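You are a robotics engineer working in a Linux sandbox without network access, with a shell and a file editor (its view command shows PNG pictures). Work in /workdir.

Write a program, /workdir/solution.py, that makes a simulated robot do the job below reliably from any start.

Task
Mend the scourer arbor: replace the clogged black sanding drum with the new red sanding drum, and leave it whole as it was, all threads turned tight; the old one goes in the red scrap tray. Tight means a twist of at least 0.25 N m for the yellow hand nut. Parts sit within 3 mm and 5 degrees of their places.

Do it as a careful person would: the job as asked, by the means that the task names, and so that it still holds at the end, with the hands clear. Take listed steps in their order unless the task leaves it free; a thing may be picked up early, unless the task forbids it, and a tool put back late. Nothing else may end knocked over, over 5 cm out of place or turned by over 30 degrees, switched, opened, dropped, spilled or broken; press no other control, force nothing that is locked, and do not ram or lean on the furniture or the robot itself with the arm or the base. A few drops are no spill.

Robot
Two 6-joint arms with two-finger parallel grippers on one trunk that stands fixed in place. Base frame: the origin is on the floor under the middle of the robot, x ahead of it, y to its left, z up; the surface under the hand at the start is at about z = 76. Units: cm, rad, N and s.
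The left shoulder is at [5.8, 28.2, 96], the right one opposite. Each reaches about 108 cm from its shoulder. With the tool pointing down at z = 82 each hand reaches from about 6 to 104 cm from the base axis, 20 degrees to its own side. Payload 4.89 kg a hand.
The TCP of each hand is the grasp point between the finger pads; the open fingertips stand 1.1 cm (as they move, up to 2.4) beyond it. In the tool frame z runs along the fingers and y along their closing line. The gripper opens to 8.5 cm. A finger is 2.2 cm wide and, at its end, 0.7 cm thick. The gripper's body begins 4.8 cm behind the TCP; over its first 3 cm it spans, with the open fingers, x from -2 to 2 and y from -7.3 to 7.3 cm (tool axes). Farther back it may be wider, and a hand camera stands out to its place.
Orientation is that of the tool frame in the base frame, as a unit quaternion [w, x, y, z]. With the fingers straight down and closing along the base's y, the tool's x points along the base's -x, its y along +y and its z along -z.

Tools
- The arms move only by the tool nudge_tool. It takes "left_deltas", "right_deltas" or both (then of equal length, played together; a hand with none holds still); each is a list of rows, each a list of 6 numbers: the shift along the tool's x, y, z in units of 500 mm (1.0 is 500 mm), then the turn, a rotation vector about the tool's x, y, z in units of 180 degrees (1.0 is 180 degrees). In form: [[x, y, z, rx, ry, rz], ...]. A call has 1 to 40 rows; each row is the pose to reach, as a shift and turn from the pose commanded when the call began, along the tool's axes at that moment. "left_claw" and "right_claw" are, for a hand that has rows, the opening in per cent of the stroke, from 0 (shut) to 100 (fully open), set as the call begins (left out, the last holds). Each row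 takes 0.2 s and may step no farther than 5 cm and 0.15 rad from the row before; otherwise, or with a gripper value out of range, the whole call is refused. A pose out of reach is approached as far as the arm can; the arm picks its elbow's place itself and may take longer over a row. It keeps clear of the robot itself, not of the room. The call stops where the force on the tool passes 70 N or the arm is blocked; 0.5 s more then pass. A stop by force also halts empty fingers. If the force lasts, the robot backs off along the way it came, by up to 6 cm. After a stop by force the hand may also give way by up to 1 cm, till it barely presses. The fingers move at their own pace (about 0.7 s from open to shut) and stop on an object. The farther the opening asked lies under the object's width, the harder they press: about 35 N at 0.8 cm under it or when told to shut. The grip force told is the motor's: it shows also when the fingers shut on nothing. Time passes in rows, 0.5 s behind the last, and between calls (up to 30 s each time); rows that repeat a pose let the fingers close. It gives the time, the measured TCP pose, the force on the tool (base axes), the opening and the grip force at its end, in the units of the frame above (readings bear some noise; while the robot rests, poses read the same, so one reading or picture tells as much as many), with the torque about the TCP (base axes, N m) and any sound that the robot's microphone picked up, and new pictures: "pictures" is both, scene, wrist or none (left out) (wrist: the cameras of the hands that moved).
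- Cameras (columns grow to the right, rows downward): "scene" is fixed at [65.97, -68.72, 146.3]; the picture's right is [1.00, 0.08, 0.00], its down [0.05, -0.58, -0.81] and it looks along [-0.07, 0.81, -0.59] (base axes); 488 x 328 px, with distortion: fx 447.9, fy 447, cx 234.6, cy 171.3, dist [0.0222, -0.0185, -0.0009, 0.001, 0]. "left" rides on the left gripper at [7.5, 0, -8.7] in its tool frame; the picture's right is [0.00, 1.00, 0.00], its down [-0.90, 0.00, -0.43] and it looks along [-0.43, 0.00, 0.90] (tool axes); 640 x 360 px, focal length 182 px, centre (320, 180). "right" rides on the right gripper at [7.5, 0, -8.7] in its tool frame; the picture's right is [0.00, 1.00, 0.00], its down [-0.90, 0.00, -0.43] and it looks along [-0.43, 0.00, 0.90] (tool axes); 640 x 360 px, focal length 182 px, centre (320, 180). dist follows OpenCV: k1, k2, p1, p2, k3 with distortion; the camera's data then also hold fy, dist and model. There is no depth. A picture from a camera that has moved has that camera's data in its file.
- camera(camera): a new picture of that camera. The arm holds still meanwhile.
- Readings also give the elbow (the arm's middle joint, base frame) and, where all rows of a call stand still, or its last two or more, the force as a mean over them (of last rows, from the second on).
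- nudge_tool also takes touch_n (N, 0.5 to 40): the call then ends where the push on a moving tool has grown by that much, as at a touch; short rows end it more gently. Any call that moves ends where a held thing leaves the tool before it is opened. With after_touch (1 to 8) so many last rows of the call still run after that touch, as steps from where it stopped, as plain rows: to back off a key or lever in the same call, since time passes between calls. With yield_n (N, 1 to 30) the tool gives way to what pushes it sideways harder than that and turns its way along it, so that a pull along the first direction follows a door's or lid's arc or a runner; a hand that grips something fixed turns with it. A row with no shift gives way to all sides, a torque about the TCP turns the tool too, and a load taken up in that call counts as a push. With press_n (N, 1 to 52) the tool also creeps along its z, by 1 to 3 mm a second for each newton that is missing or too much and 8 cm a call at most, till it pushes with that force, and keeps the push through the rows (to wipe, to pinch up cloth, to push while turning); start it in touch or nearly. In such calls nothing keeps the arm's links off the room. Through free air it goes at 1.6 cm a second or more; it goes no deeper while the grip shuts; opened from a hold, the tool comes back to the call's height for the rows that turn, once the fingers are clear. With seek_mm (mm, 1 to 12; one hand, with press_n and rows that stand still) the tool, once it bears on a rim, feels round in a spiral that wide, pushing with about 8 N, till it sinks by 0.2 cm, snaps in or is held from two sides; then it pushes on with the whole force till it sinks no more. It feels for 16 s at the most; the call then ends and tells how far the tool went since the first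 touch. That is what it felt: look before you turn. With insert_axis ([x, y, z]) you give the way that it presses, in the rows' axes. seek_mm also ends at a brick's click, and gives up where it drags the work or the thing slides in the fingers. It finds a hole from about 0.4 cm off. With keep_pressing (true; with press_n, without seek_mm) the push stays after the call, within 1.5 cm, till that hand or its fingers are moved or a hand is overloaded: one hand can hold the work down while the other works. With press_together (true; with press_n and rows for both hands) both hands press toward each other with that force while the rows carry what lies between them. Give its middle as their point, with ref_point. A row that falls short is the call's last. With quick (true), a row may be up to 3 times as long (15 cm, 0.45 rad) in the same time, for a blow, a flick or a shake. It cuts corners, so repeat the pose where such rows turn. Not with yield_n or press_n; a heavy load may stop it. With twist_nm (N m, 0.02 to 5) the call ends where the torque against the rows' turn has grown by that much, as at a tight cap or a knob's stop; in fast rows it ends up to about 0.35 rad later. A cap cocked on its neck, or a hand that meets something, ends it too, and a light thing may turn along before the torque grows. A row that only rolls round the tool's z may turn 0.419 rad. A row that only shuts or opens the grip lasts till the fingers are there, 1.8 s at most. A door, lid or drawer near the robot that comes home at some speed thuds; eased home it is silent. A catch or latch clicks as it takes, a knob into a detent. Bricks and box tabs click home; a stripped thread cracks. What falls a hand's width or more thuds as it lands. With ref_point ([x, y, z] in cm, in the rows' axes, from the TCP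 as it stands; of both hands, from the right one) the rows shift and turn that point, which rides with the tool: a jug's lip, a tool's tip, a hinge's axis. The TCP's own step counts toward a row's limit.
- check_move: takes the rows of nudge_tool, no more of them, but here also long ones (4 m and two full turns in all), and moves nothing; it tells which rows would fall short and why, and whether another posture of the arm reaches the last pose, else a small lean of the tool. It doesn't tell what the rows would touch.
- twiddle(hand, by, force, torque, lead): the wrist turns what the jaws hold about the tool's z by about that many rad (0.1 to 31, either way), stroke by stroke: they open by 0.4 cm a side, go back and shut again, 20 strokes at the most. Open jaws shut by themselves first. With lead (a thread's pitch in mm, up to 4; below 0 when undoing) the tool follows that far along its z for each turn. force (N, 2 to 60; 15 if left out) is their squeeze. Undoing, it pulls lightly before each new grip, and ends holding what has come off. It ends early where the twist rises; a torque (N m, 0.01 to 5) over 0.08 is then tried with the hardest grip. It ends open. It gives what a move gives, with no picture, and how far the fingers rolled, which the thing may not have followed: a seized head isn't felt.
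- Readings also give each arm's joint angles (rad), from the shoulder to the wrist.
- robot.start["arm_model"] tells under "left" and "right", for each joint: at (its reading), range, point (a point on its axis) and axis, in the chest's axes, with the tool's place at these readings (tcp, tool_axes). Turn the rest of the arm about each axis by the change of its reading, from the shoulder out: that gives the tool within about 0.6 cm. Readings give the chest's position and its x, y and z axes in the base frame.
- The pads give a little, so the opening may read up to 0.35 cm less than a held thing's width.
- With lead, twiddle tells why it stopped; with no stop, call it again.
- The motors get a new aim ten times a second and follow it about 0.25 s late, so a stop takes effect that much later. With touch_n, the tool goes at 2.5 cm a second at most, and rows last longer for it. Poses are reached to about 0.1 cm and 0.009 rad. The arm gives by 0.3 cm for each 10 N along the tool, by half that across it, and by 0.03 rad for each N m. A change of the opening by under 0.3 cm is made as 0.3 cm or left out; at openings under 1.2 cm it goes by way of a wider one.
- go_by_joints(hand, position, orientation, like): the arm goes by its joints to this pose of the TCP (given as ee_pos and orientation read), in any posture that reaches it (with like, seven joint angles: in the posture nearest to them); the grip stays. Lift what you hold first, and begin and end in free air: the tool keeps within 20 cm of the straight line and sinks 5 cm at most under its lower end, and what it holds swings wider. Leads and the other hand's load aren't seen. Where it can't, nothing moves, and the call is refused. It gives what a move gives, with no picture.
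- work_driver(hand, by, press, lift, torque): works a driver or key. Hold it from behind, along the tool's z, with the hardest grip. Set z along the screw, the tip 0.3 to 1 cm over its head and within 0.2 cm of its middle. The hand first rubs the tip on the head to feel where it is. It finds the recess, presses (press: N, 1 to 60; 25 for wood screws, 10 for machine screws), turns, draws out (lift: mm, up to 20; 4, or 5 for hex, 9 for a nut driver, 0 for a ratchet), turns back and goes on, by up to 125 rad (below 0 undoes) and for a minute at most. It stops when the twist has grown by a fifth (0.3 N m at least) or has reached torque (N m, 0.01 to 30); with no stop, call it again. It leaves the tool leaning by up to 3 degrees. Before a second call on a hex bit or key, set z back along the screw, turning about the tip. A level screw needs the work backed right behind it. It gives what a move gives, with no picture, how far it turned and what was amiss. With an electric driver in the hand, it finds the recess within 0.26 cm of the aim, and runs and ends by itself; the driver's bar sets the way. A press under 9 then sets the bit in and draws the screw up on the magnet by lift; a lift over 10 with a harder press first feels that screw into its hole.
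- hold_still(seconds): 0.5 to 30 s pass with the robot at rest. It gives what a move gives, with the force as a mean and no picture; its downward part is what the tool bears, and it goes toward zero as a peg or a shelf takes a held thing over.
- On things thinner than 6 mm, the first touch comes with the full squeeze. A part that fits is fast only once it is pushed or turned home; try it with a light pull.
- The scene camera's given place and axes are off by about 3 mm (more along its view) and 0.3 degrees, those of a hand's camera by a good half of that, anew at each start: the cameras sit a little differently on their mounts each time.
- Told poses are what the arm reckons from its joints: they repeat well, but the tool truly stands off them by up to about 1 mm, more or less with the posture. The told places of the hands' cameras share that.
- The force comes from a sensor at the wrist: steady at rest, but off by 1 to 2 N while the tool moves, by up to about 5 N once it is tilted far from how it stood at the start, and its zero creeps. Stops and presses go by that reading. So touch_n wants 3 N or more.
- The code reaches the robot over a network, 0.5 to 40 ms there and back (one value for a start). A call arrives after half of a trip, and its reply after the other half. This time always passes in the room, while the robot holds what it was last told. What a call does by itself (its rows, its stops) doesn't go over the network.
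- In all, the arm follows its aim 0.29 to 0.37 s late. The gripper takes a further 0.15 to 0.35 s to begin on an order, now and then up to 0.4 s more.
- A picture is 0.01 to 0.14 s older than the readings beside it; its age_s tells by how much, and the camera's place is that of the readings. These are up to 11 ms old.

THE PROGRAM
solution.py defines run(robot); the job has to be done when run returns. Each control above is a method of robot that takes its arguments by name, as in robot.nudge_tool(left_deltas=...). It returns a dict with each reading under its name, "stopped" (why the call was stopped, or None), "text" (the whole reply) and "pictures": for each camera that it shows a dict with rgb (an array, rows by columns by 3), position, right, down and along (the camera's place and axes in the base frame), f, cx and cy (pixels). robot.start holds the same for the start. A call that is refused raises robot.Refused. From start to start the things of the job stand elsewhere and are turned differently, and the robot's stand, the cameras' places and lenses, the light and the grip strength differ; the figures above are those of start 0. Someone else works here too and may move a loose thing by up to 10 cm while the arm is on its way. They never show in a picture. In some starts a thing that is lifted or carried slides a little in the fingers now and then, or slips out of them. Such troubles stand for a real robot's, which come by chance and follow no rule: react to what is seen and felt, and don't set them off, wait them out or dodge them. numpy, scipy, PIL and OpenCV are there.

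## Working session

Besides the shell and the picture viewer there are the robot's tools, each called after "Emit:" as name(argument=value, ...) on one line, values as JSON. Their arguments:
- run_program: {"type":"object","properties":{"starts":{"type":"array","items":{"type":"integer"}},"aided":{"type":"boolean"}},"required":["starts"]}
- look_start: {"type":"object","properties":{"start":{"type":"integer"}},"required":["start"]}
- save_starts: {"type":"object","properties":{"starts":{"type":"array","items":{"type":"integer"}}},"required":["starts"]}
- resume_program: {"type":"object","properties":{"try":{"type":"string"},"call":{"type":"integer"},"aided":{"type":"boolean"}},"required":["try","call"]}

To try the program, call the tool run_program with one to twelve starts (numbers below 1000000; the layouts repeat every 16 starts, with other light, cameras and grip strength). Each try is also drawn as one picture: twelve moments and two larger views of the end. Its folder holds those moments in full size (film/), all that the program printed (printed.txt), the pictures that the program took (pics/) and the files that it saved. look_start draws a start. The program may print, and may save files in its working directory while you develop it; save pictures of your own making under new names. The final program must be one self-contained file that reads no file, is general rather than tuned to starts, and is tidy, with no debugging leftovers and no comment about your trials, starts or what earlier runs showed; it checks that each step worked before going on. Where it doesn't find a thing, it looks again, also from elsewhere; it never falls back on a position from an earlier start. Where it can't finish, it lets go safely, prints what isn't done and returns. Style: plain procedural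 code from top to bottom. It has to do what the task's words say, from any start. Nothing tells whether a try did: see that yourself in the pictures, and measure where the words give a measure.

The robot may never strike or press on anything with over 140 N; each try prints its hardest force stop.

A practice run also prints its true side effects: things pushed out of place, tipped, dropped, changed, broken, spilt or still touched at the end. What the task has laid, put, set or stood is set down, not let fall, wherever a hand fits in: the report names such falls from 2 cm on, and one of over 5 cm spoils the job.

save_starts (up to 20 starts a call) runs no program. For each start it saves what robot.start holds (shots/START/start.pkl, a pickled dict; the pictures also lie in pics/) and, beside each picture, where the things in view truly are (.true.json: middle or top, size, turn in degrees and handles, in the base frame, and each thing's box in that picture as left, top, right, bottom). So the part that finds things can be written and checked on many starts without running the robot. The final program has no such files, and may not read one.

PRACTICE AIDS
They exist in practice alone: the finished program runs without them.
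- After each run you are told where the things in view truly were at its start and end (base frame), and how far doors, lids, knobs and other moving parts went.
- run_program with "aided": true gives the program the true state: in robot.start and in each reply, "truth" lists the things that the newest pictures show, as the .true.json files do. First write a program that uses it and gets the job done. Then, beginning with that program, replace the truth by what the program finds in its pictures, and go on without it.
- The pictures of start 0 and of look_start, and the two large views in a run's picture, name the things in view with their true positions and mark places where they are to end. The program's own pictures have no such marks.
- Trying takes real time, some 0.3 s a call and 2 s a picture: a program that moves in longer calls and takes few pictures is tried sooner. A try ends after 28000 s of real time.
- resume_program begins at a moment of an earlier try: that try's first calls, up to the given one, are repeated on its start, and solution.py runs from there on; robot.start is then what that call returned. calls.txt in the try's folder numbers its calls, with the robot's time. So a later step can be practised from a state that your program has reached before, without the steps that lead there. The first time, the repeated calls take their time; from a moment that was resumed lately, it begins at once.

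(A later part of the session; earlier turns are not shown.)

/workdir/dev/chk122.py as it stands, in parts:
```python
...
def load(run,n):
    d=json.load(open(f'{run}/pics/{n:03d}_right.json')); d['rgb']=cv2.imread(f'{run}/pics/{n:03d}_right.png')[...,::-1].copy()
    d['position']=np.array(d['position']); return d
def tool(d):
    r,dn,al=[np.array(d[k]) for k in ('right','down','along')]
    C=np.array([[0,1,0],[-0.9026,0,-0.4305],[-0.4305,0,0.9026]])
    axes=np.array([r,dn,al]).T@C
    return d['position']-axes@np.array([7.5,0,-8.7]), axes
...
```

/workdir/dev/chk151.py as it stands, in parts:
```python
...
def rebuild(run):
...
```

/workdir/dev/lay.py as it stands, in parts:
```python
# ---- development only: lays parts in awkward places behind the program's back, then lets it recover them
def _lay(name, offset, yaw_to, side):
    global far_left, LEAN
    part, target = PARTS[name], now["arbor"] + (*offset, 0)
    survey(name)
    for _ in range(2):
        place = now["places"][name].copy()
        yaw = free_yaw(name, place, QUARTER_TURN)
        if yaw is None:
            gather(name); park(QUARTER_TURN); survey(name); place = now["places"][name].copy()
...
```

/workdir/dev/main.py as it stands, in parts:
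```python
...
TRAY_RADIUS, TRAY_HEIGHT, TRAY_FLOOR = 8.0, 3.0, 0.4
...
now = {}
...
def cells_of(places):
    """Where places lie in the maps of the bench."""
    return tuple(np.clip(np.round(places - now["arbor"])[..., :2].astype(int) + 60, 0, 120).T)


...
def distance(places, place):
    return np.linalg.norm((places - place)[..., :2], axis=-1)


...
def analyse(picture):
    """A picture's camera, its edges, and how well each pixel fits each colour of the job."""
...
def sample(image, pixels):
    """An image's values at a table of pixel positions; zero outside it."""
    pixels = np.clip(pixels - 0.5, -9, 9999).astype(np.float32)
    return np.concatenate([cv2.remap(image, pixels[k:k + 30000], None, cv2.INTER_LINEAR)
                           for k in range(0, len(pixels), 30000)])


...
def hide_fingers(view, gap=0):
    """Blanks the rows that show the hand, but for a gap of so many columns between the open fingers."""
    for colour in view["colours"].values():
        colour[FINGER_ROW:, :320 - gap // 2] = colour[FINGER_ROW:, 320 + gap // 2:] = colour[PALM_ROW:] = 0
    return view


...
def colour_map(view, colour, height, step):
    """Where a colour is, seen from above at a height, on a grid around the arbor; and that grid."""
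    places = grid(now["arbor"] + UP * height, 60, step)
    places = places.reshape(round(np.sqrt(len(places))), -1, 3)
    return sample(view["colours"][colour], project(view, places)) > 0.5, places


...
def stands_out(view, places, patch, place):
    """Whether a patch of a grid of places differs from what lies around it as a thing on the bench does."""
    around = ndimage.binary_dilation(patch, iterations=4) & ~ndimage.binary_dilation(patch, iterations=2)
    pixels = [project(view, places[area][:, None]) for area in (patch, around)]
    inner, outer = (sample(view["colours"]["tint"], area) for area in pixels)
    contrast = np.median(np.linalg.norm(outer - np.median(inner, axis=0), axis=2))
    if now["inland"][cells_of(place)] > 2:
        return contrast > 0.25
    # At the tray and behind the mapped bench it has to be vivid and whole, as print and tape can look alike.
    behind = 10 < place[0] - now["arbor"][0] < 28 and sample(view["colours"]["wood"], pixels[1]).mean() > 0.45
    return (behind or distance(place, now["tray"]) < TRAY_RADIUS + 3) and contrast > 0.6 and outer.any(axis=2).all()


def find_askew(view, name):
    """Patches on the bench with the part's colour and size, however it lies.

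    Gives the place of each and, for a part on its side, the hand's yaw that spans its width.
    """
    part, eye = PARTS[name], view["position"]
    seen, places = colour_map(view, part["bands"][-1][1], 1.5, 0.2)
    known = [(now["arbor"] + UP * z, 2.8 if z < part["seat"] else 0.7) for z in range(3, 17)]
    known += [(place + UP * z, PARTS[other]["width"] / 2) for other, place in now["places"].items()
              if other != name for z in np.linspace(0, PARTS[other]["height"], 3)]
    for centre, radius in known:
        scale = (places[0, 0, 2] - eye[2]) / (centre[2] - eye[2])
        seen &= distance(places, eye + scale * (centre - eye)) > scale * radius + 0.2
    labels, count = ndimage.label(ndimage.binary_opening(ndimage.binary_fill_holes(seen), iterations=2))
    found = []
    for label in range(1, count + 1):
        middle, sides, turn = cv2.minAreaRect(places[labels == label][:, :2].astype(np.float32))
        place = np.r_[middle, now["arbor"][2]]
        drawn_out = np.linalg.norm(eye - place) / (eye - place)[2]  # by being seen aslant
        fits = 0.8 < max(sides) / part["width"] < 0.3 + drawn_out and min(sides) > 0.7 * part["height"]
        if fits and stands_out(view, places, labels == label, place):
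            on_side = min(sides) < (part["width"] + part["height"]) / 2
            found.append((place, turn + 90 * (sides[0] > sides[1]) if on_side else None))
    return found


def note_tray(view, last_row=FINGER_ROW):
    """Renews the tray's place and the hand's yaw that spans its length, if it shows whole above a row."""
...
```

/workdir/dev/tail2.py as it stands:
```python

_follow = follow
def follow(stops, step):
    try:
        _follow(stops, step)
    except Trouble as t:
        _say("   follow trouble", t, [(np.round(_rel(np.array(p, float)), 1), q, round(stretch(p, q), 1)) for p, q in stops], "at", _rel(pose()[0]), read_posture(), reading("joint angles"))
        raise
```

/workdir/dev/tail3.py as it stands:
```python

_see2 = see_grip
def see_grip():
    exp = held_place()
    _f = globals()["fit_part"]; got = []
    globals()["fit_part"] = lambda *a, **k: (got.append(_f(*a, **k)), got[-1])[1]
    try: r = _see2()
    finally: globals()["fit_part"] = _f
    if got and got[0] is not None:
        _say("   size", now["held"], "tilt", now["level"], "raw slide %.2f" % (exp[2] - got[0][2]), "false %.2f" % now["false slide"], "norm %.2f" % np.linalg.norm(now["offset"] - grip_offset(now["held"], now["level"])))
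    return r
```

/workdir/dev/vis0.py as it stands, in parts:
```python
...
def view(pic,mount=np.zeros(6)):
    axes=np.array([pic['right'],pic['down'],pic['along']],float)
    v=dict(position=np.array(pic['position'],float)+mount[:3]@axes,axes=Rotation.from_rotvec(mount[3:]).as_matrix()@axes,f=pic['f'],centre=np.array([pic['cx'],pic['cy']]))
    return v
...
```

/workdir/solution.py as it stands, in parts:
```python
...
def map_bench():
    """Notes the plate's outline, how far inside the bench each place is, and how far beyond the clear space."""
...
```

View /workdir/pics/s146.png

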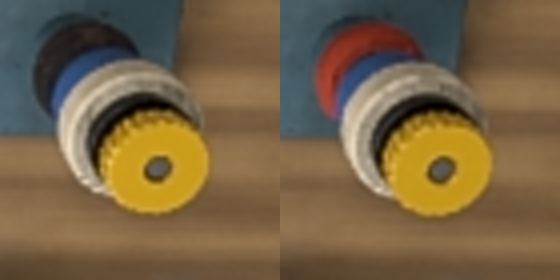

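Emit:
run_program(starts=[156,157,158,159,160,161,162,163,164,165,166,167])

```text
start 156: the program ran to its end; ended at 1099 s after 396 calls; force stops 0; side effects: none; picture: runs/047_start156/film.png
truly, at the start (base frame, cm): new red sanding drum middle [65.8, -25.3, 77.5], turned 100.0 degrees; blue sanding drum middle [71.0, 4.0, 85.0], turned -90.0 degrees; felt bob middle [71.0, 4.0, 88.4], turned -90.0 degrees; arbor flange middle [71.0, 4.0, 89.9], turned -90.0 degrees; yellow hand nut middle [71.0, 4.0, 91.3], turned -90.0 degrees; clogged black sanding drum middle [71.0, 4.0, 81.1], turned -90.0 degrees; red scrap tray top [61.0, 29.0, 76.4], turned -90.0 degrees; red scrap tray middle [61.0, 29.0, 77.5], turned -90.0 degrees
truly, at the end (base frame, cm): new red sanding drum middle [71.0, 4.0, 81.1], turned 101.0 degrees; blue sanding drum middle [71.0, 4.0, 85.0], turned -90.0 degrees; felt bob middle [71.0, 4.0, 88.4], turned -92.0 degrees; arbor flange middle [71.0, 4.0, 89.9], turned -90.0 degrees; yellow hand nut middle [71.0, 4.0, 91.3], turned -71.0 degrees; clogged black sanding drum middle [61.2, 29.4, 77.9], turned -89.0 degrees; red scrap tray top [61.0, 29.0, 76.4], turned -90.0 degrees; low carton left flap middle [101.5, -6.5, 91.4], turned to 110.0 degrees (shut 0.0, open 150.0); low carton front flap middle [91.2, -21.0, 81.9], turned to -60.0 degrees (shut 0.0, open 150.0)
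truly, parts that move: low carton front flap turns from 0 (shut) to 150 (open) degrees: -60 at the start, -60 to -60 on the way, -60 at the end; low carton left flap turns from 0 (shut) to 150 (open) degrees: 110 at the start, 110 to 110 on the way, 110 at the end; low carton right flap turns from 0 (shut) to 150 (open) degrees: 176 at the start, 176 to 176 on the way, 176 at the end; low carton back flap turns from 0 (shut) to 150 (open) degrees: 125 at the start, 125 to 125 on the way, 125 at the end
The felt bob: it is not where it was seen. Looking again.
Done: the arbor is whole, its nut bears 0.36 N m, and the old drum is in the tray.

start 157: the program ran to its end; ended at 587 s after 207 calls; force stops 0; side effects: none; picture: runs/047_start157/film.png
truly, at the start (base frame, cm): new red sanding drum middle [62.7, -26.1, 77.5], turned -79.0 degrees; arbor spacer middle [56.0, -1.0, 83.2], turned -90.0 degrees; blue sanding drum middle [56.0, -1.0, 85.0], turned -90.0 degrees; felt bob middle [56.0, -1.0, 88.4], turned -90.0 degrees; arbor flange middle [56.0, -1.0, 89.9], turned -90.0 degrees; yellow hand nut middle [56.0, -1.0, 91.3], turned -90.0 degrees; clogged black sanding drum middle [56.0, -1.0, 81.1], turned -90.0 degrees; red scrap tray top [46.0, 24.0, 76.4], turned -90.0 degrees; low carton front flap middle [76.2, -26.0, 81.9], turned to -60.0 degrees (shut 0.0, open 150.0); low carton left flap middle [86.5, -11.5, 91.4], turned to 110.0 degrees (shut 0.0, open 150.0); red scrap tray middle [46.0, 24.0, 77.5], turned -90.0 degrees
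truly, at the end (base frame, cm): new red sanding drum middle [37.6, -18.7, 78.8], turned -172.0 degrees; arbor spacer middle [46.0, -22.9, 76.6], turned -90.0 degrees; blue sanding drum middle [40.8, -1.0, 77.2], turned -90.0 degrees; arbor spacer middle [45.0, 8.0, 76.6], turned -90.0 degrees; felt bob middle [44.8, -11.0, 77.0], turned -90.0 degrees; arbor flange middle [59.9, 12.9, 76.5], turned -91.0 degrees; yellow hand nut middle [53.0, -16.1, 76.9], turned -16.0 degrees; clogged black sanding drum middle [45.9, 24.5, 77.9], turned -90.0 degrees; red scrap tray top [46.0, 24.0, 76.4], turned -90.0 degrees; red scrap tray middle [46.0, 24.0, 77.5], turned -90.0 degrees
truly, parts that move: low carton front flap turns from 0 (shut) to 150 (open) degrees: -60 at the start, -60 to -60 on the way, -60 at the end; low carton left flap turns from 0 (shut) to 150 (open) degrees: 110 at the start, 110 to 110 on the way, 110 at the end; low carton right flap turns from 0 (shut) to 150 (open) degrees: 176 at the start, 176 to 176 on the way, 176 at the end; low carton back flap turns from 0 (shut) to 150 (open) degrees: 125 at the start, 125 to 125 on the way, 125 at the end
The new drum: it slipped out of the fingers. Looking again.
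Stopped: the new drum was not found. Not done: fit the new drum; fit the lower spacer; fit the blue drum; fit the upper spacer; fit the felt bob; fit the flange; fit the nut; see that the old drum is in the tray.

start 158: the program ran to its end; ended at 1074 s after 381 calls; force stops 0; side effects: none; picture: runs/047_start158/film.png
truly, at the start (base frame, cm): new red sanding drum middle [44.3, -17.0, 77.5], turned 145.0 degrees; blue sanding drum middle [46.0, -1.0, 85.0], turned -90.0 degrees; felt bob middle [46.0, -1.0, 88.4], turned -90.0 degrees; arbor flange middle [46.0, -1.0, 89.9], turned -90.0 degrees; yellow hand nut middle [46.0, -1.0, 91.3], turned -90.0 degrees; clogged black sanding drum middle [46.0, -1.0, 81.1], turned -90.0 degrees; red scrap tray top [36.0, 24.0, 76.4], turned -90.0 degrees; low carton left flap middle [76.5, -11.5, 91.4], turned to 110.0 degrees (shut 0.0, open 150.0); low carton front flap middle [66.2, -26.0, 81.9], turned to -60.0 degrees (shut 0.0, open 150.0); arbor leaflet middle [74.7, 11.2, 89.3], turned -55.0 degrees; low carton middle [76.5, -26.0, 80.7], turned -90.0 degrees
truly, at the end (base frame, cm): new red sanding drum middle [46.0, -1.0, 81.1], turned 144.0 degrees; blue sanding drum middle [46.0, -1.0, 85.0], turned -84.0 degrees; felt bob middle [46.0, -1.0, 88.4], turned -96.0 degrees; arbor flange middle [46.0, -1.0, 89.9], turned -90.0 degrees; yellow hand nut middle [46.0, -1.0, 91.3], turned -53.0 degrees; clogged black sanding drum middle [36.0, 24.7, 77.9], turned -90.0 degrees; red scrap tray top [36.0, 24.0, 76.4], turned -90.0 degrees; low carton left flap middle [76.5, -11.5, 91.4], turned to 110.0 degrees (shut 0.0, open 150.0); low carton front flap middle [66.2,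 -26.0, 81.9], turned to -60.0 degrees (shut 0.0, open 150.0)
truly, parts that move: low carton left flap turns from 0 (shut) to 150 (open) degrees: 110 at the start, 110 to 110 on the way, 110 at the end; low carton front flap turns from 0 (shut) to 150 (open) degrees: -60 at the start, -60 to -60 on the way, -60 at the end; low carton right flap turns from 0 (shut) to 150 (open) degrees: 176 at the start, 176 to 176 on the way, 176 at the end; low carton back flap turns from 0 (shut) to 150 (open) degrees: 125 at the start, 125 to 125 on the way, 125 at the end
Done: the arbor is whole, its nut bears 0.34 N m, and the old drum is in the tray.

start 159: the program ran to its end; ended at 991 s after 351 calls; force stops 0; side effects: none; picture: runs/047_start159/film.png
truly, at the start (base frame, cm): new red sanding drum middle [50.0, -13.5, 77.5], turned 140.0 degrees; arbor spacer middle [61.0, -1.0, 83.2], turned -90.0 degrees; blue sanding drum middle [61.0, -1.0, 85.0], turned -90.0 degrees; felt bob middle [61.0, -1.0, 88.4], turned -90.0 degrees; arbor flange middle [61.0, -1.0, 89.9], turned -90.0 degrees; yellow hand nut middle [61.0, -1.0, 91.3], turned -90.0 degrees; clogged black sanding drum middle [61.0, -1.0, 81.1], turned -90.0 degrees; red scrap tray top [51.0, 24.0, 76.4], turned -90.0 degrees; red scrap tray middle [51.0, 24.0, 77.5], turned -90.0 degrees; low carton front flap middle [81.2, -26.0, 81.9], turned to -60.0 degrees (shut 0.0, open 150.0)
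truly, at the end (base frame, cm): new red sanding drum middle [61.0, -1.0, 81.1], turned 138.0 degrees; arbor spacer middle [61.0, -1.0, 83.2], turned -90.0 degrees; blue sanding drum middle [61.0, -1.0, 85.0], turned -90.0 degrees; felt bob middle [61.0, -1.0, 88.4], turned -89.0 degrees; arbor flange middle [61.0, -1.1, 89.9], turned -90.0 degrees; yellow hand nut middle [61.0, -1.0, 91.3], turned -64.0 degrees; clogged black sanding drum middle [51.1, 24.4, 77.9], turned -91.0 degrees; red scrap tray top [51.0, 24.0, 76.4], turned -90.0 degrees; low carton left flap middle [91.5, -11.5, 91.4], turned to 110.0 degrees (shut 0.0, open 150.0); low carton front flap middle [81.2, -26.0, 81.9], turned to -60.0 degrees (shut 0.0, open 150.0)
truly, parts that move: low carton front flap turns from 0 (shut) to 150 (open) degrees: -60 at the start, -60 to -60 on the way, -60 at the end; low carton left flap turns from 0 (shut) to 150 (open) degrees: 110 at the start, 110 to 110 on the way, 110 at the end; low carton right flap turns from 0 (shut) to 150 (open) degrees: 176 at the start, 176 to 176 on the way, 176 at the end; low carton back flap turns from 0 (shut) to 150 (open) degrees: 125 at the start, 125 to 125 on the way, 125 at the end
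Done: the arbor is whole, its nut bears 0.43 N m, and the old drum is in the tray.

start 160: the program ran to its end; ended at 1107 s after 395 calls; force stops 0; side effects: none; picture: runs/047_start160/film.png
truly, at the start (base frame, cm): new red sanding drum middle [57.1, -12.9, 77.5], turned 39.0 degrees; arbor spacer middle [61.0, -1.0, 83.2], turned -90.0 degrees; blue sanding drum middle [61.0, -1.0, 85.0], turned -90.0 degrees; felt bob middle [61.0, -1.0, 88.4], turned -90.0 degrees; arbor flange middle [61.0, -1.0, 89.9], turned -90.0 degrees; yellow hand nut middle [61.0, -1.0, 91.3], turned -90.0 degrees; clogged black sanding drum middle [61.0, -1.0, 81.1], turned -90.0 degrees; red scrap tray top [51.0, 24.0, 76.4], turned -90.0 degrees; red scrap tray middle [51.0, 24.0, 77.5], turned -90.0 degrees
truly, at the end (base frame, cm): new red sanding drum middle [61.0, -1.0, 81.1], turned 9.0 degrees; arbor spacer middle [61.0, -1.0, 83.2], turned -92.0 degrees; blue sanding drum middle [61.0, -1.0, 85.0], turned -92.0 degrees; felt bob middle [61.0, -1.0, 88.4], turned -90.0 degrees; arbor flange middle [61.0, -1.0, 89.9], turned -96.0 degrees; yellow hand nut middle [61.0, -1.0, 91.3], turned -50.0 degrees; clogged black sanding drum middle [51.4, 24.3, 77.9], turned -91.0 degrees; red scrap tray top [51.2, 24.0, 76.4], turned -90.0 degrees; low carton left flap middle [91.5, -11.5, 91.4], turned to 110.0 degrees (shut 0.0, open 150.0); low carton front flap middle [81.2, -26.0, 81.9], turned to -60.0 degrees (shut 0.0, open 150.0)
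truly, parts that move: low carton left flap turns from 0 (shut) to 150 (open) degrees: 110 at the start, 110 to 110 on the way, 110 at the end; low carton front flap turns from 0 (shut) to 150 (open) degrees: -60 at the start, -60 to -60 on the way, -60 at the end; low carton right flap turns from 0 (shut) to 150 (open) degrees: 176 at the start, 176 to 176 on the way, 176 at the end; low carton back flap turns from 0 (shut) to 150 (open) degrees: 125 at the start, 125 to 125 on the way, 125 at the end
The new drum: it slipped out of the fingers. Looking again.
The new drum: it sits badly in the fingers. Looking again.
Done: the arbor is whole, its nut bears 0.36 N m, and the old drum is in the tray.

start 161: the program ran to its end; ended at 1189 s after 425 calls; force stops 0; side effects: none; picture: runs/047_start161/film.png
truly, at the start (base frame, cm): new red sanding drum middle [64.6, -15.4, 77.5], turned 142.0 degrees; blue sanding drum middle [76.0, 4.0, 85.0], turned -90.0 degrees; felt bob middle [76.0, 4.0, 88.4], turned -90.0 degrees; arbor flange middle [76.0, 4.0, 89.9], turned -90.0 degrees; yellow hand nut middle [76.0, 4.0, 91.3], turned -90.0 degrees; clogged black sanding drum middle [76.0, 4.0, 81.1], turned -90.0 degrees; red scrap tray top [66.0, 29.0, 76.4], turned -90.0 degrees; red scrap tray middle [66.0, 29.0, 77.5], turned -90.0 degrees
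truly, at the end (base frame, cm): new red sanding drum middle [76.0, 4.0, 81.1], turned 141.0 degrees; blue sanding drum middle [76.0, 4.0, 85.0], turned -121.0 degrees; felt bob middle [76.0, 4.0, 88.4], turned -91.0 degrees; arbor flange middle [76.0, 4.0, 89.9], turned -90.0 degrees; yellow hand nut middle [76.0, 4.0, 91.3], turned -71.0 degrees; clogged black sanding drum middle [66.0, 29.5, 77.9], turned -90.0 degrees; red scrap tray top [66.0, 29.0, 76.4], turned -90.0 degrees; low carton left flap middle [106.5, -6.5, 91.4], turned to 110.0 degrees (shut 0.0, open 150.0); low carton front flap middle [96.2, -21.0, 81.9], turned to -60.0 degrees (shut 0.0, open 150.0)
truly, parts that move: low carton left flap turns from 0 (shut) to 150 (open) degrees: 110 at the start, 110 to 110 on the way, 110 at the end; low carton front flap turns from 0 (shut) to 150 (open) degrees: -60 at the start, -60 to -60 on the way, -60 at the end; low carton right flap turns from 0 (shut) to 150 (open) degrees: 176 at the start, 176 to 176 on the way, 176 at the end; low carton back flap turns from 0 (shut) to 150 (open) degrees: 125 at the start, 125 to 125 on the way, 125 at the end
The lower spacer: it slipped out of the fingers. Looking again.
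Done: the arbor is whole, its nut bears 0.39 N m, and the old drum is in the tray.

start 162: the program ran to its end; ended at 405 s after 116 calls; force stops 0; side effects: none; picture: runs/047_start162/film.png
truly, at the start (base frame, cm): new red sanding drum middle [72.1, -14.5, 77.5], turned -123.0 degrees; blue sanding drum middle [66.0, -1.0, 85.0], turned -90.0 degrees; felt bob middle [66.0, -1.0, 88.4], turned -90.0 degrees; arbor flange middle [66.0, -1.0, 89.9], turned -90.0 degrees; yellow hand nut middle [66.0, -1.0, 91.3], turned -90.0 degrees; clogged black sanding drum middle [66.0, -1.0, 81.1], turned -90.0 degrees; red scrap tray top [56.0, 24.0, 76.4], turned -90.0 degrees; red scrap tray middle [56.0, 24.0, 77.5], turned -90.0 degrees; low carton front flap middle [86.2, -26.0, 81.9], turned to -60.0 degrees (shut 0.0, open 150.0)
truly, at the end (base frame, cm): new red sanding drum middle [72.1, -14.5, 77.5], turned -123.0 degrees; blue sanding drum middle [66.0, -1.0, 85.0], turned -90.0 degrees; arbor spacer middle [15.2, -6.9, 6.1], turned -87.0 degrees; felt bob middle [55.1, 9.0, 77.0], turned -90.0 degrees; arbor flange middle [70.1, 12.8, 76.5], turned -90.0 degrees; yellow hand nut middle [62.1, -15.1, 76.9], turned -14.0 degrees; clogged black sanding drum middle [66.0, -1.0, 81.1], turned -90.0 degrees; red scrap tray top [56.0, 24.0, 76.4], turned -90.0 degrees; red scrap tray middle [56.0, 24.0, 77.5], turned -90.0 degrees
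truly, parts that move: low carton front flap turns from 0 (shut) to 150 (open) degrees: -60 at the start, -60 to -60 on the way, -60 at the end; low carton left flap turns from 0 (shut) to 150 (open) degrees: 110 at the start, 110 to 110 on the way, 110 at the end; low carton right flap turns from 0 (shut) to 150 (open) degrees: 176 at the start, 176 to 176 on the way, 176 at the end; low carton back flap turns from 0 (shut) to 150 (open) degrees: 125 at the start, 125 to 125 on the way, 125 at the end
The upper spacer: it slipped out of the fingers. Looking again.
Stopped: the upper spacer was not found. Not done: take off the upper spacer; take off the blue drum; take off the lower spacer; put the old drum in the tray; fit the new drum; fit the lower spacer; fit the blue drum; fit the upper spacer; fit the felt bob; fit the flange; fit the nut; see that the old drum is in the tray.

start 163: the program ran to its end; ended at 1099 s after 389 calls; force stops 0; side effects: none; picture: runs/047_start163/film.png
truly, at the start (base frame, cm): new red sanding drum middle [61.6, -23.6, 77.5], turned -95.0 degrees; blue sanding drum middle [56.0, -1.0, 85.0], turned -90.0 degrees; felt bob middle [56.0, -1.0, 88.4], turned -90.0 degrees; arbor flange middle [56.0, -1.0, 89.9], turned -90.0 degrees; yellow hand nut middle [56.0, -1.0, 91.3], turned -90.0 degrees; clogged black sanding drum middle [56.0, -1.0, 81.1], turned -90.0 degrees; red scrap tray top [46.0, 24.0, 76.4], turned -90.0 degrees; low carton front flap middle [76.2, -26.0, 81.9], turned to -60.0 degrees (shut 0.0, open 150.0); low carton left flap middle [86.5, -11.5, 91.4], turned to 110.0 degrees (shut 0.0, open 150.0); red scrap tray middle [46.0, 24.0, 77.5], turned -90.0 degrees
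truly, at the end (base frame, cm): new red sanding drum middle [56.0, -1.1, 81.1], turned -111.0 degrees; blue sanding drum middle [56.0, -1.0, 85.0], turned -146.0 degrees; felt bob middle [56.0, -1.0, 88.4], turned -96.0 degrees; arbor flange middle [56.0, -1.0, 89.9], turned -90.0 degrees; yellow hand nut middle [56.0, -1.0, 91.3], turned -63.0 degrees; clogged black sanding drum middle [45.9, 24.3, 77.9], turned -84.0 degrees; red scrap tray top [46.0, 24.0, 76.4], turned -90.0 degrees; low carton left flap middle [86.5, -11.5, 91.4], turned to 110.0 degrees (shut 0.0, open 150.0); low carton front flap middle [76.2, -26.0, 81.9], turned to -60.0 degrees (shut 0.0, open 150.0)
truly, parts that move: low carton front flap turns from 0 (shut) to 150 (open) degrees: -60 at the start, -60 to -60 on the way, -60 at the end; low carton left flap turns from 0 (shut) to 150 (open) degrees: 110 at the start, 110 to 110 on the way, 110 at the end; low carton right flap turns from 0 (shut) to 150 (open) degrees: 176 at the start, 176 to 176 on the way, 176 at the end; low carton back flap turns from 0 (shut) to 150 (open) degrees: 125 at the start, 125 to 125 on the way, 125 at the end
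The blue drum: it is not where it was seen. Looking again.
Done: the arbor is whole, its nut bears 0.35 N m, and the old drum is in the tray.

start 164: the program ran to its end; ended at 1050 s after 377 calls; force stops 0; side effects: none; picture: runs/047_start164/film.png
truly, at the start (base frame, cm): new red sanding drum middle [71.3, -18.3, 77.5], turned -179.0 degrees; blue sanding drum middle [71.0, 4.0, 85.0], turned -90.0 degrees; felt bob middle [71.0, 4.0, 88.4], turned -90.0 degrees; arbor flange middle [71.0, 4.0, 89.9], turned -90.0 degrees; yellow hand nut middle [71.0, 4.0, 91.3], turned -90.0 degrees; clogged black sanding drum middle [71.0, 4.0, 81.1], turned -90.0 degrees; red scrap tray top [61.0, 29.0, 76.4], turned -90.0 degrees; red scrap tray middle [61.0, 29.0, 77.5], turned -90.0 degrees; tipped sole middle [64.7, -59.2, 86.7], turned -34.0 degrees; low carton front flap middle [91.2, -21.0, 81.9], turned to -60.0 degrees (shut 0.0, open 150.0); tipped sole middle [55.6, -56.8, 83.4], turned 13.0 degrees; tipped sole middle [56.0, -63.4, 93.7], turned 129.0 degrees
truly, at the end (base frame, cm): new red sanding drum middle [71.0, 4.0, 81.1], turned -177.0 degrees; blue sanding drum middle [71.0, 4.0, 85.0], turned -94.0 degrees; felt bob middle [71.0, 4.0, 88.4], turned -86.0 degrees; arbor flange middle [71.0, 4.0, 89.9], turned -90.0 degrees; yellow hand nut middle [71.0, 4.0, 91.3], turned -70.0 degrees; clogged black sanding drum middle [60.9, 29.3, 77.9], turned -96.0 degrees; red scrap tray top [61.0, 29.0, 76.4], turned -90.0 degrees; low carton left flap middle [101.5, -6.5, 91.4], turned to 110.0 degrees (shut 0.0, open 150.0); low carton front flap middle [91.2, -21.0, 81.9], turned to -60.0 degrees (shut 0.0, open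 150.0)
truly, parts that move: low carton front flap turns from 0 (shut) to 150 (open) degrees: -60 at the start, -60 to -60 on the way, -60 at the end; low carton left flap turns from 0 (shut) to 150 (open) degrees: 110 at the start, 110 to 110 on the way, 110 at the end; low carton right flap turns from 0 (shut) to 150 (open) degrees: 176 at the start, 176 to 176 on the way, 176 at the end; low carton back flap turns from 0 (shut) to 150 (open) degrees: 125 at the start, 125 to 125 on the way, 125 at the end
The upper spacer: it slipped out of the fingers. Looking again.
Done: the arbor is whole, its nut bears 0.34 N m, and the old drum is in the tray.

start 165: the program ran to its end; ended at 1082 s after 358 calls; force stops 0; side effects: none; picture: runs/047_start165/film.png
truly, at the start (base frame, cm): new red sanding drum middle [80.0, -17.2, 77.5], turned -88.0 degrees; blue sanding drum middle [76.0, -1.0, 85.0], turned -90.0 degrees; felt bob middle [76.0, -1.0, 88.4], turned -90.0 degrees; arbor flange middle [76.0, -1.0, 89.9], turned -90.0 degrees; yellow hand nut middle [76.0, -1.0, 91.3], turned -90.0 degrees; clogged black sanding drum middle [76.0, -1.0, 81.1], turned -90.0 degrees; red scrap tray top [66.0, 24.0, 76.4], turned -90.0 degrees; red scrap tray middle [66.0, 24.0, 77.5], turned -90.0 degrees
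truly, at the end (base frame, cm): new red sanding drum middle [76.0, -1.0, 81.1], turned -85.0 degrees; arbor spacer middle [76.0, -1.0, 83.2], turned -104.0 degrees; blue sanding drum middle [76.0, -1.0, 85.0], turned -123.0 degrees; felt bob middle [76.0, -1.0, 88.4], turned -85.0 degrees; arbor flange middle [76.0, -1.0, 89.9], turned -95.0 degrees; yellow hand nut middle [76.0, -1.0, 91.3], turned -64.0 degrees; clogged black sanding drum middle [66.0, 24.5, 77.9], turned -90.0 degrees; red scrap tray top [66.0, 24.0, 76.4], turned -90.0 degrees; low carton left flap middle [106.5, -11.5, 91.4], turned to 110.0 degrees (shut 0.0, open 150.0); low carton front flap middle [96.2, -26.0, 81.9], turned to -60.0 degrees (shut 0.0, open 150.0)
truly, parts that move: low carton left flap turns from 0 (shut) to 150 (open) degrees: 110 at the start, 110 to 110 on the way, 110 at the end; low carton front flap turns from 0 (shut) to 150 (open) degrees: -60 at the start, -60 to -60 on the way, -60 at the end; low carton right flap turns from 0 (shut) to 150 (open) degrees: 176 at the start, 176 to 176 on the way, 176 at the end; low carton back flap turns from 0 (shut) to 150 (open) degrees: 125 at the start, 125 to 125 on the way, 125 at the end
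The upper spacer: it slipped out of the fingers. Looking again.
Done: the arbor is whole, its nut bears 0.47 N m, and the old drum is in the tray.

start 166: the program ran to its end; ended at 1037 s after 348 calls; force stops 0; side effects: none; picture: runs/047_start166/film.png
truly, at the start (base frame, cm): new red sanding drum middle [49.1, -15.0, 77.5], turned -171.0 degrees; blue sanding drum middle [61.0, -1.0, 85.0], turned -90.0 degrees; felt bob middle [61.0, -1.0, 88.4], turned -90.0 degrees; arbor flange middle [61.0, -1.0, 89.9], turned -90.0 degrees; yellow hand nut middle [61.0, -1.0, 91.3], turned -90.0 degrees; clogged black sanding drum middle [61.0, -1.0, 81.1], turned -90.0 degrees; red scrap tray top [51.0, 24.0, 76.4], turned -90.0 degrees; red scrap tray middle [51.0, 24.0, 77.5], turned -90.0 degrees; low carton front flap middle [81.2, -26.0, 81.9], turned to -60.0 degrees (shut 0.0, open 150.0)
truly, at the end (base frame, cm): new red sanding drum middle [61.0, -1.0, 81.1], turned -171.0 degrees; blue sanding drum middle [61.0, -1.0, 85.0], turned -93.0 degrees; felt bob middle [61.0, -1.0, 88.4], turned -91.0 degrees; arbor flange middle [61.0, -1.0, 89.9], turned -90.0 degrees; yellow hand nut middle [61.0, -1.0, 91.3], turned -63.0 degrees; clogged black sanding drum middle [51.1, 24.2, 77.9], turned -96.0 degrees; red scrap tray top [51.0, 24.0, 76.4], turned -90.0 degrees; low carton left flap middle [91.5, -11.5, 91.4], turned to 110.0 degrees (shut 0.0, open 150.0); low carton front flap middle [81.2, -26.0, 81.9], turned to -60.0 degrees (shut 0.0, open 150.0)
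truly, parts that move: low carton front flap turns from 0 (shut) to 150 (open) degrees: -60 at the start, -60 to -60 on the way, -60 at the end; low carton left flap turns from 0 (shut) to 150 (open) degrees: 110 at the start, 110 to 110 on the way, 110 at the end; low carton right flap turns from 0 (shut) to 150 (open) degrees: 176 at the start, 176 to 176 on the way, 176 at the end; low carton back flap turns from 0 (shut) to 150 (open) degrees: 125 at the start, 125 to 125 on the way, 125 at the end
Done: the arbor is whole, its nut bears 0.42 N m, and the old drum is in the tray.

start 167: the program ran to its end; ended at 993 s after 333 calls; force stops 0; side effects: none; picture: runs/047_start167/film.png
truly, at the start (base frame, cm): new red sanding drum middle [47.8, -12.1, 77.5], turned -144.0 degrees; arbor spacer middle [61.0, 4.0, 83.2], turned -90.0 degrees; blue sanding drum middle [61.0, 4.0, 85.0], turned -90.0 degrees; felt bob middle [61.0, 4.0, 88.4], turned -90.0 degrees; arbor flange middle [61.0, 4.0, 89.9], turned -90.0 degrees; yellow hand nut middle [61.0, 4.0, 91.3], turned -90.0 degrees; clogged black sanding drum middle [61.0, 4.0, 81.1], turned -90.0 degrees; red scrap tray top [51.0, 29.0, 76.4], turned -90.0 degrees; red scrap tray middle [51.0, 29.0, 77.5], turned -90.0 degrees
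truly, at the end (base frame, cm): new red sanding drum middle [61.0, 4.0, 81.1], turned -144.0 degrees; arbor spacer middle [61.0, 4.0, 83.2], turned -90.0 degrees; blue sanding drum middle [61.0, 4.0, 85.0], turned -90.0 degrees; felt bob middle [61.0, 4.0, 88.4], turned -90.0 degrees; arbor flange middle [61.0, 4.0, 89.9], turned -89.0 degrees; yellow hand nut middle [61.0, 4.0, 91.3], turned -47.0 degrees; clogged black sanding drum middle [51.0, 29.3, 77.9], turned -89.0 degrees; red scrap tray top [51.0, 29.0, 76.4], turned -90.0 degrees; low carton left flap middle [91.5, -6.5, 91.4], turned to 110.0 degrees (shut 0.0, open 150.0); low carton front flap middle [81.2, -21.0, 81.9], turned to -60.0 degrees (shut 0.0, open 150.0)
truly, parts that move: low carton front flap turns from 0 (shut) to 150 (open) degrees: -60 at the start, -60 to -60 on the way, -60 at the end; low carton left flap turns from 0 (shut) to 150 (open) degrees: 110 at the start, 110 to 110 on the way, 110 at the end; low carton right flap turns from 0 (shut) to 150 (open) degrees: 176 at the start, 176 to 176 on the way, 176 at the end; low carton back flap turns from 0 (shut) to 150 (open) degrees: 125 at the start, 125 to 125 on the way, 125 at the end
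Done: the arbor is whole, its nut bears 0.48 N m, and the old drum is in the tray.
```

```bash
cd /workdir && cat > dev/chk157.py <<'E'
import sys, glob, numpy as np, cv2
sys.path.insert(0,'dev'); import main as M
from chk122 import load, tool
from chk151 import rebuild
np.set_printoptions(precision=1, suppress=True, linewidth=200); nd=M.ndimage
rows=[]
for run,name,T in (('runs/047_start157','new drum',np.array([37.6,-18.7,75.9])),('runs/047_start162','upper spacer',None)):
    ns=rebuild(run); M.note_tray(M.hide_fingers(M.analyse(load(run,ns[12])))); A=M.now['arbor']; print(run,A)
    for n in ns[-9:-4]: t,ax=tool(load(run,n)); print('  pic',n,'tcp',t-A,'z',ax[:,2])
    print('  ',open(run+'/calls.txt').read().split('\n')[-22:-11])
    if T is not None:
      print('  inland',M.now['inland'][M.cells_of(T)])
      for n in ns[-5:]:
        v=M.hide_fingers(M.analyse(load(run,n)),gap=124); seen,places=M.colour_map(v,'red',1.5,0.2); wood=M.colour_map(v,'wood',1.5,0.2)[0]
        labels,count=nd.label(nd.binary_opening(nd.binary_fill_holes(seen),iterations=2))
        for l in range(1,count+1):
            patch=labels==l; mid,sides,turn=cv2.minAreaRect(places[patch][:,:2].astype(np.float32)); p=np.r_[mid,75.9]
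            if M.distance(p,T)<6:
                around=nd.binary_dilation(patch,iterations=4)&~nd.binary_dilation(patch,iterations=2)
                print('    ',n,(p-A)[:2],np.array(sides),'wood %.2f'%wood[around].mean(),'inland',M.now['inland'][M.cells_of(p)])
    rows.append(np.hstack([load(run,n)['rgb'][:260,100:540] for n in (ns[-6],ns[-5],ns[-1])]))
cv2.imwrite('pics/s157.png',np.vstack(rows)[...,::-1])
E
python3 dev/chk157.py
```

```text
runs/047_start157 [55.7 -1.2 75.9]
  pic 206 tcp [-3.8 -9.9 32. ] z [-0. -0. -1.]
  pic 209 tcp [  6.  -12.6   7. ] z [-0.   0.7 -0.7]
  pic 213 tcp [  6.1 -12.7   2.5] z [-0.   0.7 -0.7]
  pic 216 tcp [  6.1 -12.7   4. ] z [-0.   0.7 -0.7]
  pic 223 tcp [-3.8 -9.9 32. ] z [ 0.  0. -1.]
   ['187 555.3 s nudge_tool', '188 555.3 s camera', '189 557.1 s nudge_tool', '190 557.1 s camera', '191 559.0 s nudge_tool', '192 561.0 s hold_still', '193 563.0 s hold_still', '194 564.6 s nudge_tool', '195 568.3 s nudge_tool', '196 570.4 s nudge_tool', '197 570.4 s camera']
  inland 2.0
     223 [-18.6 -17.8] [5.6 3.6] wood 0.62 inland 1.0
     225 [-18.7 -19. ] [6.6 6.7] wood 0.72 inland 1.0
     231 [-18.3 -18.5] [5.6 4.2] wood 0.66 inland 2.0
runs/047_start162 [65.8 -0.9 75.9]
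  pic 92 tcp [ -3.7 -10.   32. ] z [-0.  0. -1.]
  pic 101 tcp [-10.7  10.    6.8] z [ 0.  0. -1.]
  pic 108 tcp [ -3.7 -10.   32.1] z [ 0. -0. -1.]
  pic 110 tcp [ -3.7 -10.   32. ] z [-0.  0. -1.]
  pic 125 tcp [ -3.7 -10.   32. ] z [ 0.  0. -1.]
   ['96 365.6 s nudge_tool', '97 367.5 s nudge_tool', '98 369.4 s nudge_tool', '99 373.5 s nudge_tool', '100 376.2 s nudge_tool', '101 378.3 s hold_still', '102 380.3 s hold_still', '103 382.0 s nudge_tool', '104 385.5 s nudge_tool', '105 388.0 s nudge_tool', '106 388.1 s camera']
```

View /workdir/pics/s157.png

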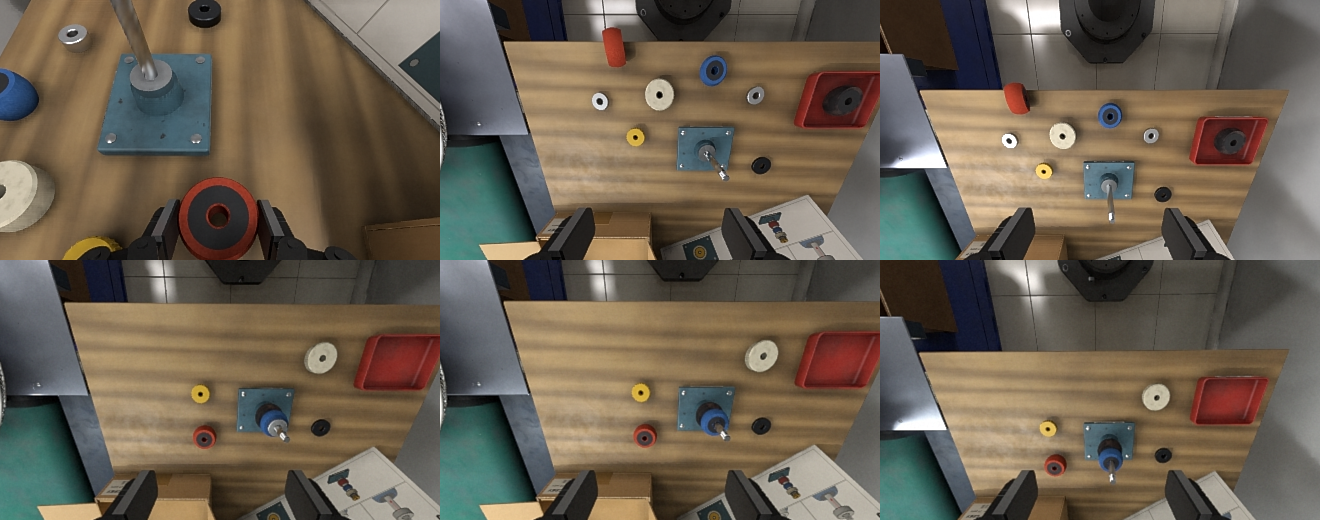

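```bash
cd /workdir && python3 - <<'E'
s=open('/workdir/dev/main.py').read()
a=s.index('''    if now["inland"][cells_of(place)] > 2:
        return contrast > 0.25'''); b=s.index("def find_askew(view, name):")
s=s[:a]+'''    inland = now["inland"][cells_of(place)]
    if inland > 2:
        return contrast > 0.25
    # At the bench's edges, behind its map and at the tray, other things look alike: it has to be vivid and whole.
    if contrast < 0.6 or not outer.any(axis=2).all():
        return False
    outskirts = inland > 0 or 10 < place[0] - now["arbor"][0] < 28
    on_wood = sample(view["colours"]["wood"], pixels[1]).mean() > 0.45
    return (outskirts and on_wood) or distance(place, now["tray"]) < TRAY_RADIUS + 3


'''+s[b:]
open('/workdir/dev/main.py','w').write(s)
E
awk 'length>120' dev/main.py
python3 - <<'E'
import sys, numpy as np, pickle
sys.path.insert(0,'dev'); import main as M
from chk122 import load
from chk151 import rebuild
run='runs/047_start157'; ns=rebuild(run); M.note_tray(M.hide_fingers(M.analyse(load(run,ns[12]))))
print([[(p-M.now['arbor'])[:2].round(1).tolist() for p,_ in M.find_askew(M.hide_fingers(M.analyse(load(run,n)),gap=124),'new drum')] for n in ns[-5:]])
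R=[r for r in pickle.load(open('dev/fp_far.pkl','rb')) if r[6]>0.58 and r[5]>0.43]; out=[]
for run in sorted({r[0] for r in R}):
    ns=rebuild(run); M.note_tray(M.hide_fingers(M.analyse(load(run,ns[12]))))
    for n,name in sorted({(r[1],r[2]) for r in R if r[0]==run and M.now['inland'][M.cells_of(r[3])]>0}):
        for p,_ in M.find_askew(M.hide_fingers(M.analyse(load(run,n)),gap=124),name):
            if 0<M.now['inland'][M.cells_of(p)]<=2: out.append((run[5:],n,name,(p-M.now['arbor'])[:2].round().tolist()))
print(out)
E
for f in $(grep -l "slipped out" runs/0[2-4]*/printed.txt); do echo "$(echo $f | cut -d/ -f2): $(grep "slipped out" $f | sed 's/The //; s/:.*//' | tr '\n' ',') $(tail -1 $f | cut -c1-38 | sed 's/Done.*/ok/')"; done | tr '\n' ';'
```

```text
[[[-18.6, -17.8]], [[-18.7, -19.0]], [], [], [[-18.3, -18.5]]]
[('041_start141', 205, 'new drum', [13.0, -17.0]), ('042_start150', 228, 'upper spacer', [13.0, -21.0])]
020_start32: upper spacer, ok;020_start38: blue drum, Stopped: the blue drum was not found. ;020_start41: felt bob, ok;020_start45: blue drum, ok;021_start48: upper spacer, ok;021_start50: blue drum, ok;021_start51: flange, ok;021_start53: nut, ok;021_start59: flange, ok;026_start61: upper spacer, ok;026_start65: lower spacer, ok;026_start70: nut, Stopped: the lower spacer could not be;028_start73: flange, ok;028_start76: blue drum, ok;028_start78: flange, ok;030_start86: felt bob, ok;030_start90: lower spacer, Stopped: the lower spacer was not foun;030_start93: upper spacer,upper spacer, ok;031_start102: blue drum, ok;031_start106: flange, ok;031_start107: upper spacer, ok;031_start98: blue drum, ok;036_start109: blue drum,felt bob, ok;036_start113: flange,new drum,flange, ok;037_start127: nut, ok;037_start130: flange,lower spacer, ok;038_start122: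 new drum, ok;038_start129: new drum, ok;039_start113: felt bob,new drum, ok;039_start122: blue drum, ok;039_start126: blue drum,felt bob, ok;041_start135: flange, ok;041_start140: blue drum, ok;042_start146: nut, ok;042_start151: new drum, Stopped: the new drum was not found. N;047_start157: new drum, Stopped: the new drum was not found. N;047_start160: new drum, ok;047_start161: lower spacer, ok;047_start162: upper spacer, Stopped: the upper spacer was not foun;047_start164: upper spacer, ok;047_start165: upper spacer, ok;
```

```bash
cd /workdir && sed -i 's/            _lay(name, offset, yaw_to, side)/            if offset: _lay(name, offset, yaw_to, side)/' dev/lay.py && (cat dev/main.py dev/tail.py dev/tail2.py dev/tail3.py dev/lay.py; python3 - <<'E'
import sys, numpy as np
sys.path.insert(0,'dev'); import main as M
from chk151 import rebuild
rebuild('runs/047_start157'); P=lambda x,y,z=75.9: np.array([x,y,z])
keep=dict(wood=M.now['wood'],mount=np.zeros(6),rod={},arbor=P(56,-1),tried=[],tray=P(46,24),held=None,fitted=None,scrapped=True,twist=0.0,
 places={'nut':P(53,-16.1),'flange':P(59.9,12.9),'felt bob':P(44.8,-11),'upper spacer':P(45,8),'blue drum':P(40.8,-1),'lower spacer':P(46,-22.9),'old drum':P(45.9,24.5,76.3)})
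keep['tray yaw']=0.0
print(f"\n_STATE = lambda array, float32: {keep!r}\n_PLAN = [('new drum',None,0,1),('new drum',(-3,-34),0,1),('felt bob',(-18,-18),90,1)]\n")
E
) > solution.py && python3 -c "import ast;ast.parse(open('solution.py').read())"
```

```text
(no output)
```

Emit:
resume_program(try="047_start157", call=197, aided=true)

```text
start 157: the program ran to its end; ended at 584 s after 13 calls; force stops 0; side effects: none; picture: runs/048_start157/film.png
truly, at the start (base frame, cm): new red sanding drum middle [62.7, -26.1, 77.5], turned -79.0 degrees; arbor spacer middle [56.0, -1.0, 83.2], turned -90.0 degrees; blue sanding drum middle [56.0, -1.0, 85.0], turned -90.0 degrees; felt bob middle [56.0, -1.0, 88.4], turned -90.0 degrees; arbor flange middle [56.0, -1.0, 89.9], turned -90.0 degrees; yellow hand nut middle [56.0, -1.0, 91.3], turned -90.0 degrees; clogged black sanding drum middle [56.0, -1.0, 81.1], turned -90.0 degrees; red scrap tray top [46.0, 24.0, 76.4], turned -90.0 degrees; low carton front flap middle [76.2, -26.0, 81.9], turned to -60.0 degrees (shut 0.0, open 150.0); low carton left flap middle [86.5, -11.5, 91.4], turned to 110.0 degrees (shut 0.0, open 150.0); red scrap tray middle [46.0, 24.0, 77.5], turned -90.0 degrees
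truly, at the end (base frame, cm): new red sanding drum middle [37.6, -18.7, 78.8], turned -172.0 degrees; arbor spacer middle [46.0, -22.9, 76.6], turned -90.0 degrees; blue sanding drum middle [40.8, -1.0, 77.2], turned -90.0 degrees; arbor spacer middle [45.0, 8.0, 76.6], turned -90.0 degrees; felt bob middle [44.8, -11.0, 77.0], turned -90.0 degrees; arbor flange middle [59.9, 12.9, 76.5], turned -91.0 degrees; yellow hand nut middle [53.0, -16.1, 76.9], turned -16.0 degrees; clogged black sanding drum middle [45.9, 24.5, 77.9], turned -90.0 degrees; red scrap tray top [46.0, 24.0, 76.4], turned -90.0 degrees; red scrap tray middle [46.0, 24.0, 77.5], turned -90.0 degrees
truly, parts that move: low carton front flap turns from 0 (shut) to 150 (open) degrees: -60 at the start, -60 to -60 on the way, -60 at the end; low carton left flap turns from 0 (shut) to 150 (open) degrees: 110 at the start, 110 to 110 on the way, 110 at the end; low carton right flap turns from 0 (shut) to 150 (open) degrees: 176 at the start, 176 to 176 on the way, 176 at the end; low carton back flap turns from 0 (shut) to 150 (open) degrees: 125 at the start, 125 to 125 on the way, 125 at the end
FAILED new drum the new drum was not found
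```

```bash
cd /workdir && python3 - <<'E'
import sys, pickle, numpy as np
sys.path.insert(0,'dev'); import main as M
from chk151 import rebuild
M.now.update(pickle.load(open('runs/048_start157/p003.pkl','rb'))['now']); T=np.array([37.5,-18.9,76])
print('inland in the remade map',M.now['inland'][M.cells_of(T)])
rebuild('runs/047_start157'); print('in the original map',M.now['inland'][M.cells_of(T)])
s=open('solution.py').read()
s+="\n_map = map_bench\ndef map_bench():\n    _map()\n    now['inland'] = np.array(%r)\n" % M.now['inland'].round(1).tolist()
open('solution.py','w').write(s)
E
```

```text
inland in the remade map 0.0
in the original map 2.0
```

Emit:
resume_program(try="047_start157", call=197, aided=true)

```text
start 157: the program ran to its end; ended at 1051 s after 234 calls; force stops 0; side effects: none; picture: runs/049_start157/film.png
truly, at the start (base frame, cm): new red sanding drum middle [62.7, -26.1, 77.5], turned -79.0 degrees; arbor spacer middle [56.0, -1.0, 83.2], turned -90.0 degrees; blue sanding drum middle [56.0, -1.0, 85.0], turned -90.0 degrees; felt bob middle [56.0, -1.0, 88.4], turned -90.0 degrees; arbor flange middle [56.0, -1.0, 89.9], turned -90.0 degrees; yellow hand nut middle [56.0, -1.0, 91.3], turned -90.0 degrees; clogged black sanding drum middle [56.0, -1.0, 81.1], turned -90.0 degrees; red scrap tray top [46.0, 24.0, 76.4], turned -90.0 degrees; low carton front flap middle [76.2, -26.0, 81.9], turned to -60.0 degrees (shut 0.0, open 150.0); low carton left flap middle [86.5, -11.5, 91.4], turned to 110.0 degrees (shut 0.0, open 150.0); red scrap tray middle [46.0, 24.0, 77.5], turned -90.0 degrees
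truly, at the end (base frame, cm): new red sanding drum middle [60.0, -25.3, 77.5], turned -166.0 degrees; arbor spacer middle [46.0, -22.9, 76.6], turned -90.0 degrees; blue sanding drum middle [40.8, -1.0, 77.2], turned -90.0 degrees; arbor spacer middle [45.0, 8.0, 76.6], turned -90.0 degrees; felt bob middle [60.7, -13.4, 77.0], turned 89.0 degrees; arbor flange middle [59.9, 12.9, 76.5], turned -91.0 degrees; yellow hand nut middle [53.0, -16.1, 76.9], turned -16.0 degrees; clogged black sanding drum middle [45.9, 24.5, 77.9], turned -90.0 degrees; red scrap tray top [46.0, 24.0, 76.4], turned -90.0 degrees; low carton left flap middle [86.5, -11.5, 91.4], turned to 110.0 degrees (shut 0.0, open 150.0); low carton front flap middle [76.2, -26.0, 81.9], turned to -60.0 degrees (shut 0.0, open 150.0)
truly, parts that move: low carton front flap turns from 0 (shut) to 150 (open) degrees: -60 at the start, -60 to -60 on the way, -60 at the end; low carton left flap turns from 0 (shut) to 150 (open) degrees: 110 at the start, 110 to 110 on the way, 110 at the end; low carton right flap turns from 0 (shut) to 150 (open) degrees: 176 at the start, 176 to 176 on the way, 176 at the end; low carton back flap turns from 0 (shut) to 150 (open) degrees: 125 at the start, 125 to 125 on the way, 125 at the end
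recovered new drum [  4.4  -24.65   0.  ] t 625.0
laid new drum [ -2.92 -33.99   0.33] (0.0, 0.0) t 753.4
recovered new drum [  3.58 -24.62   0.  ] t 814.5
laid felt bob [-18.01 -17.99   0.34] (-90.0, 0.0) t 898.9
The felt bob: the fingers did not close on it. Looking again.
The felt bob: the fingers did not close on it. Looking again.
recovered felt bob [  4.33 -12.48   0.  ] t 1051.3
```

```bash
cd /workdir && cp dev/main.py dev/main_v11.py && cp dev/main.py solution.py && awk 'length>120' solution.py && grep -n "open(\|pickle\|truth\|development" solution.py; wc -l solution.py
```

```text
1121 solution.py
```

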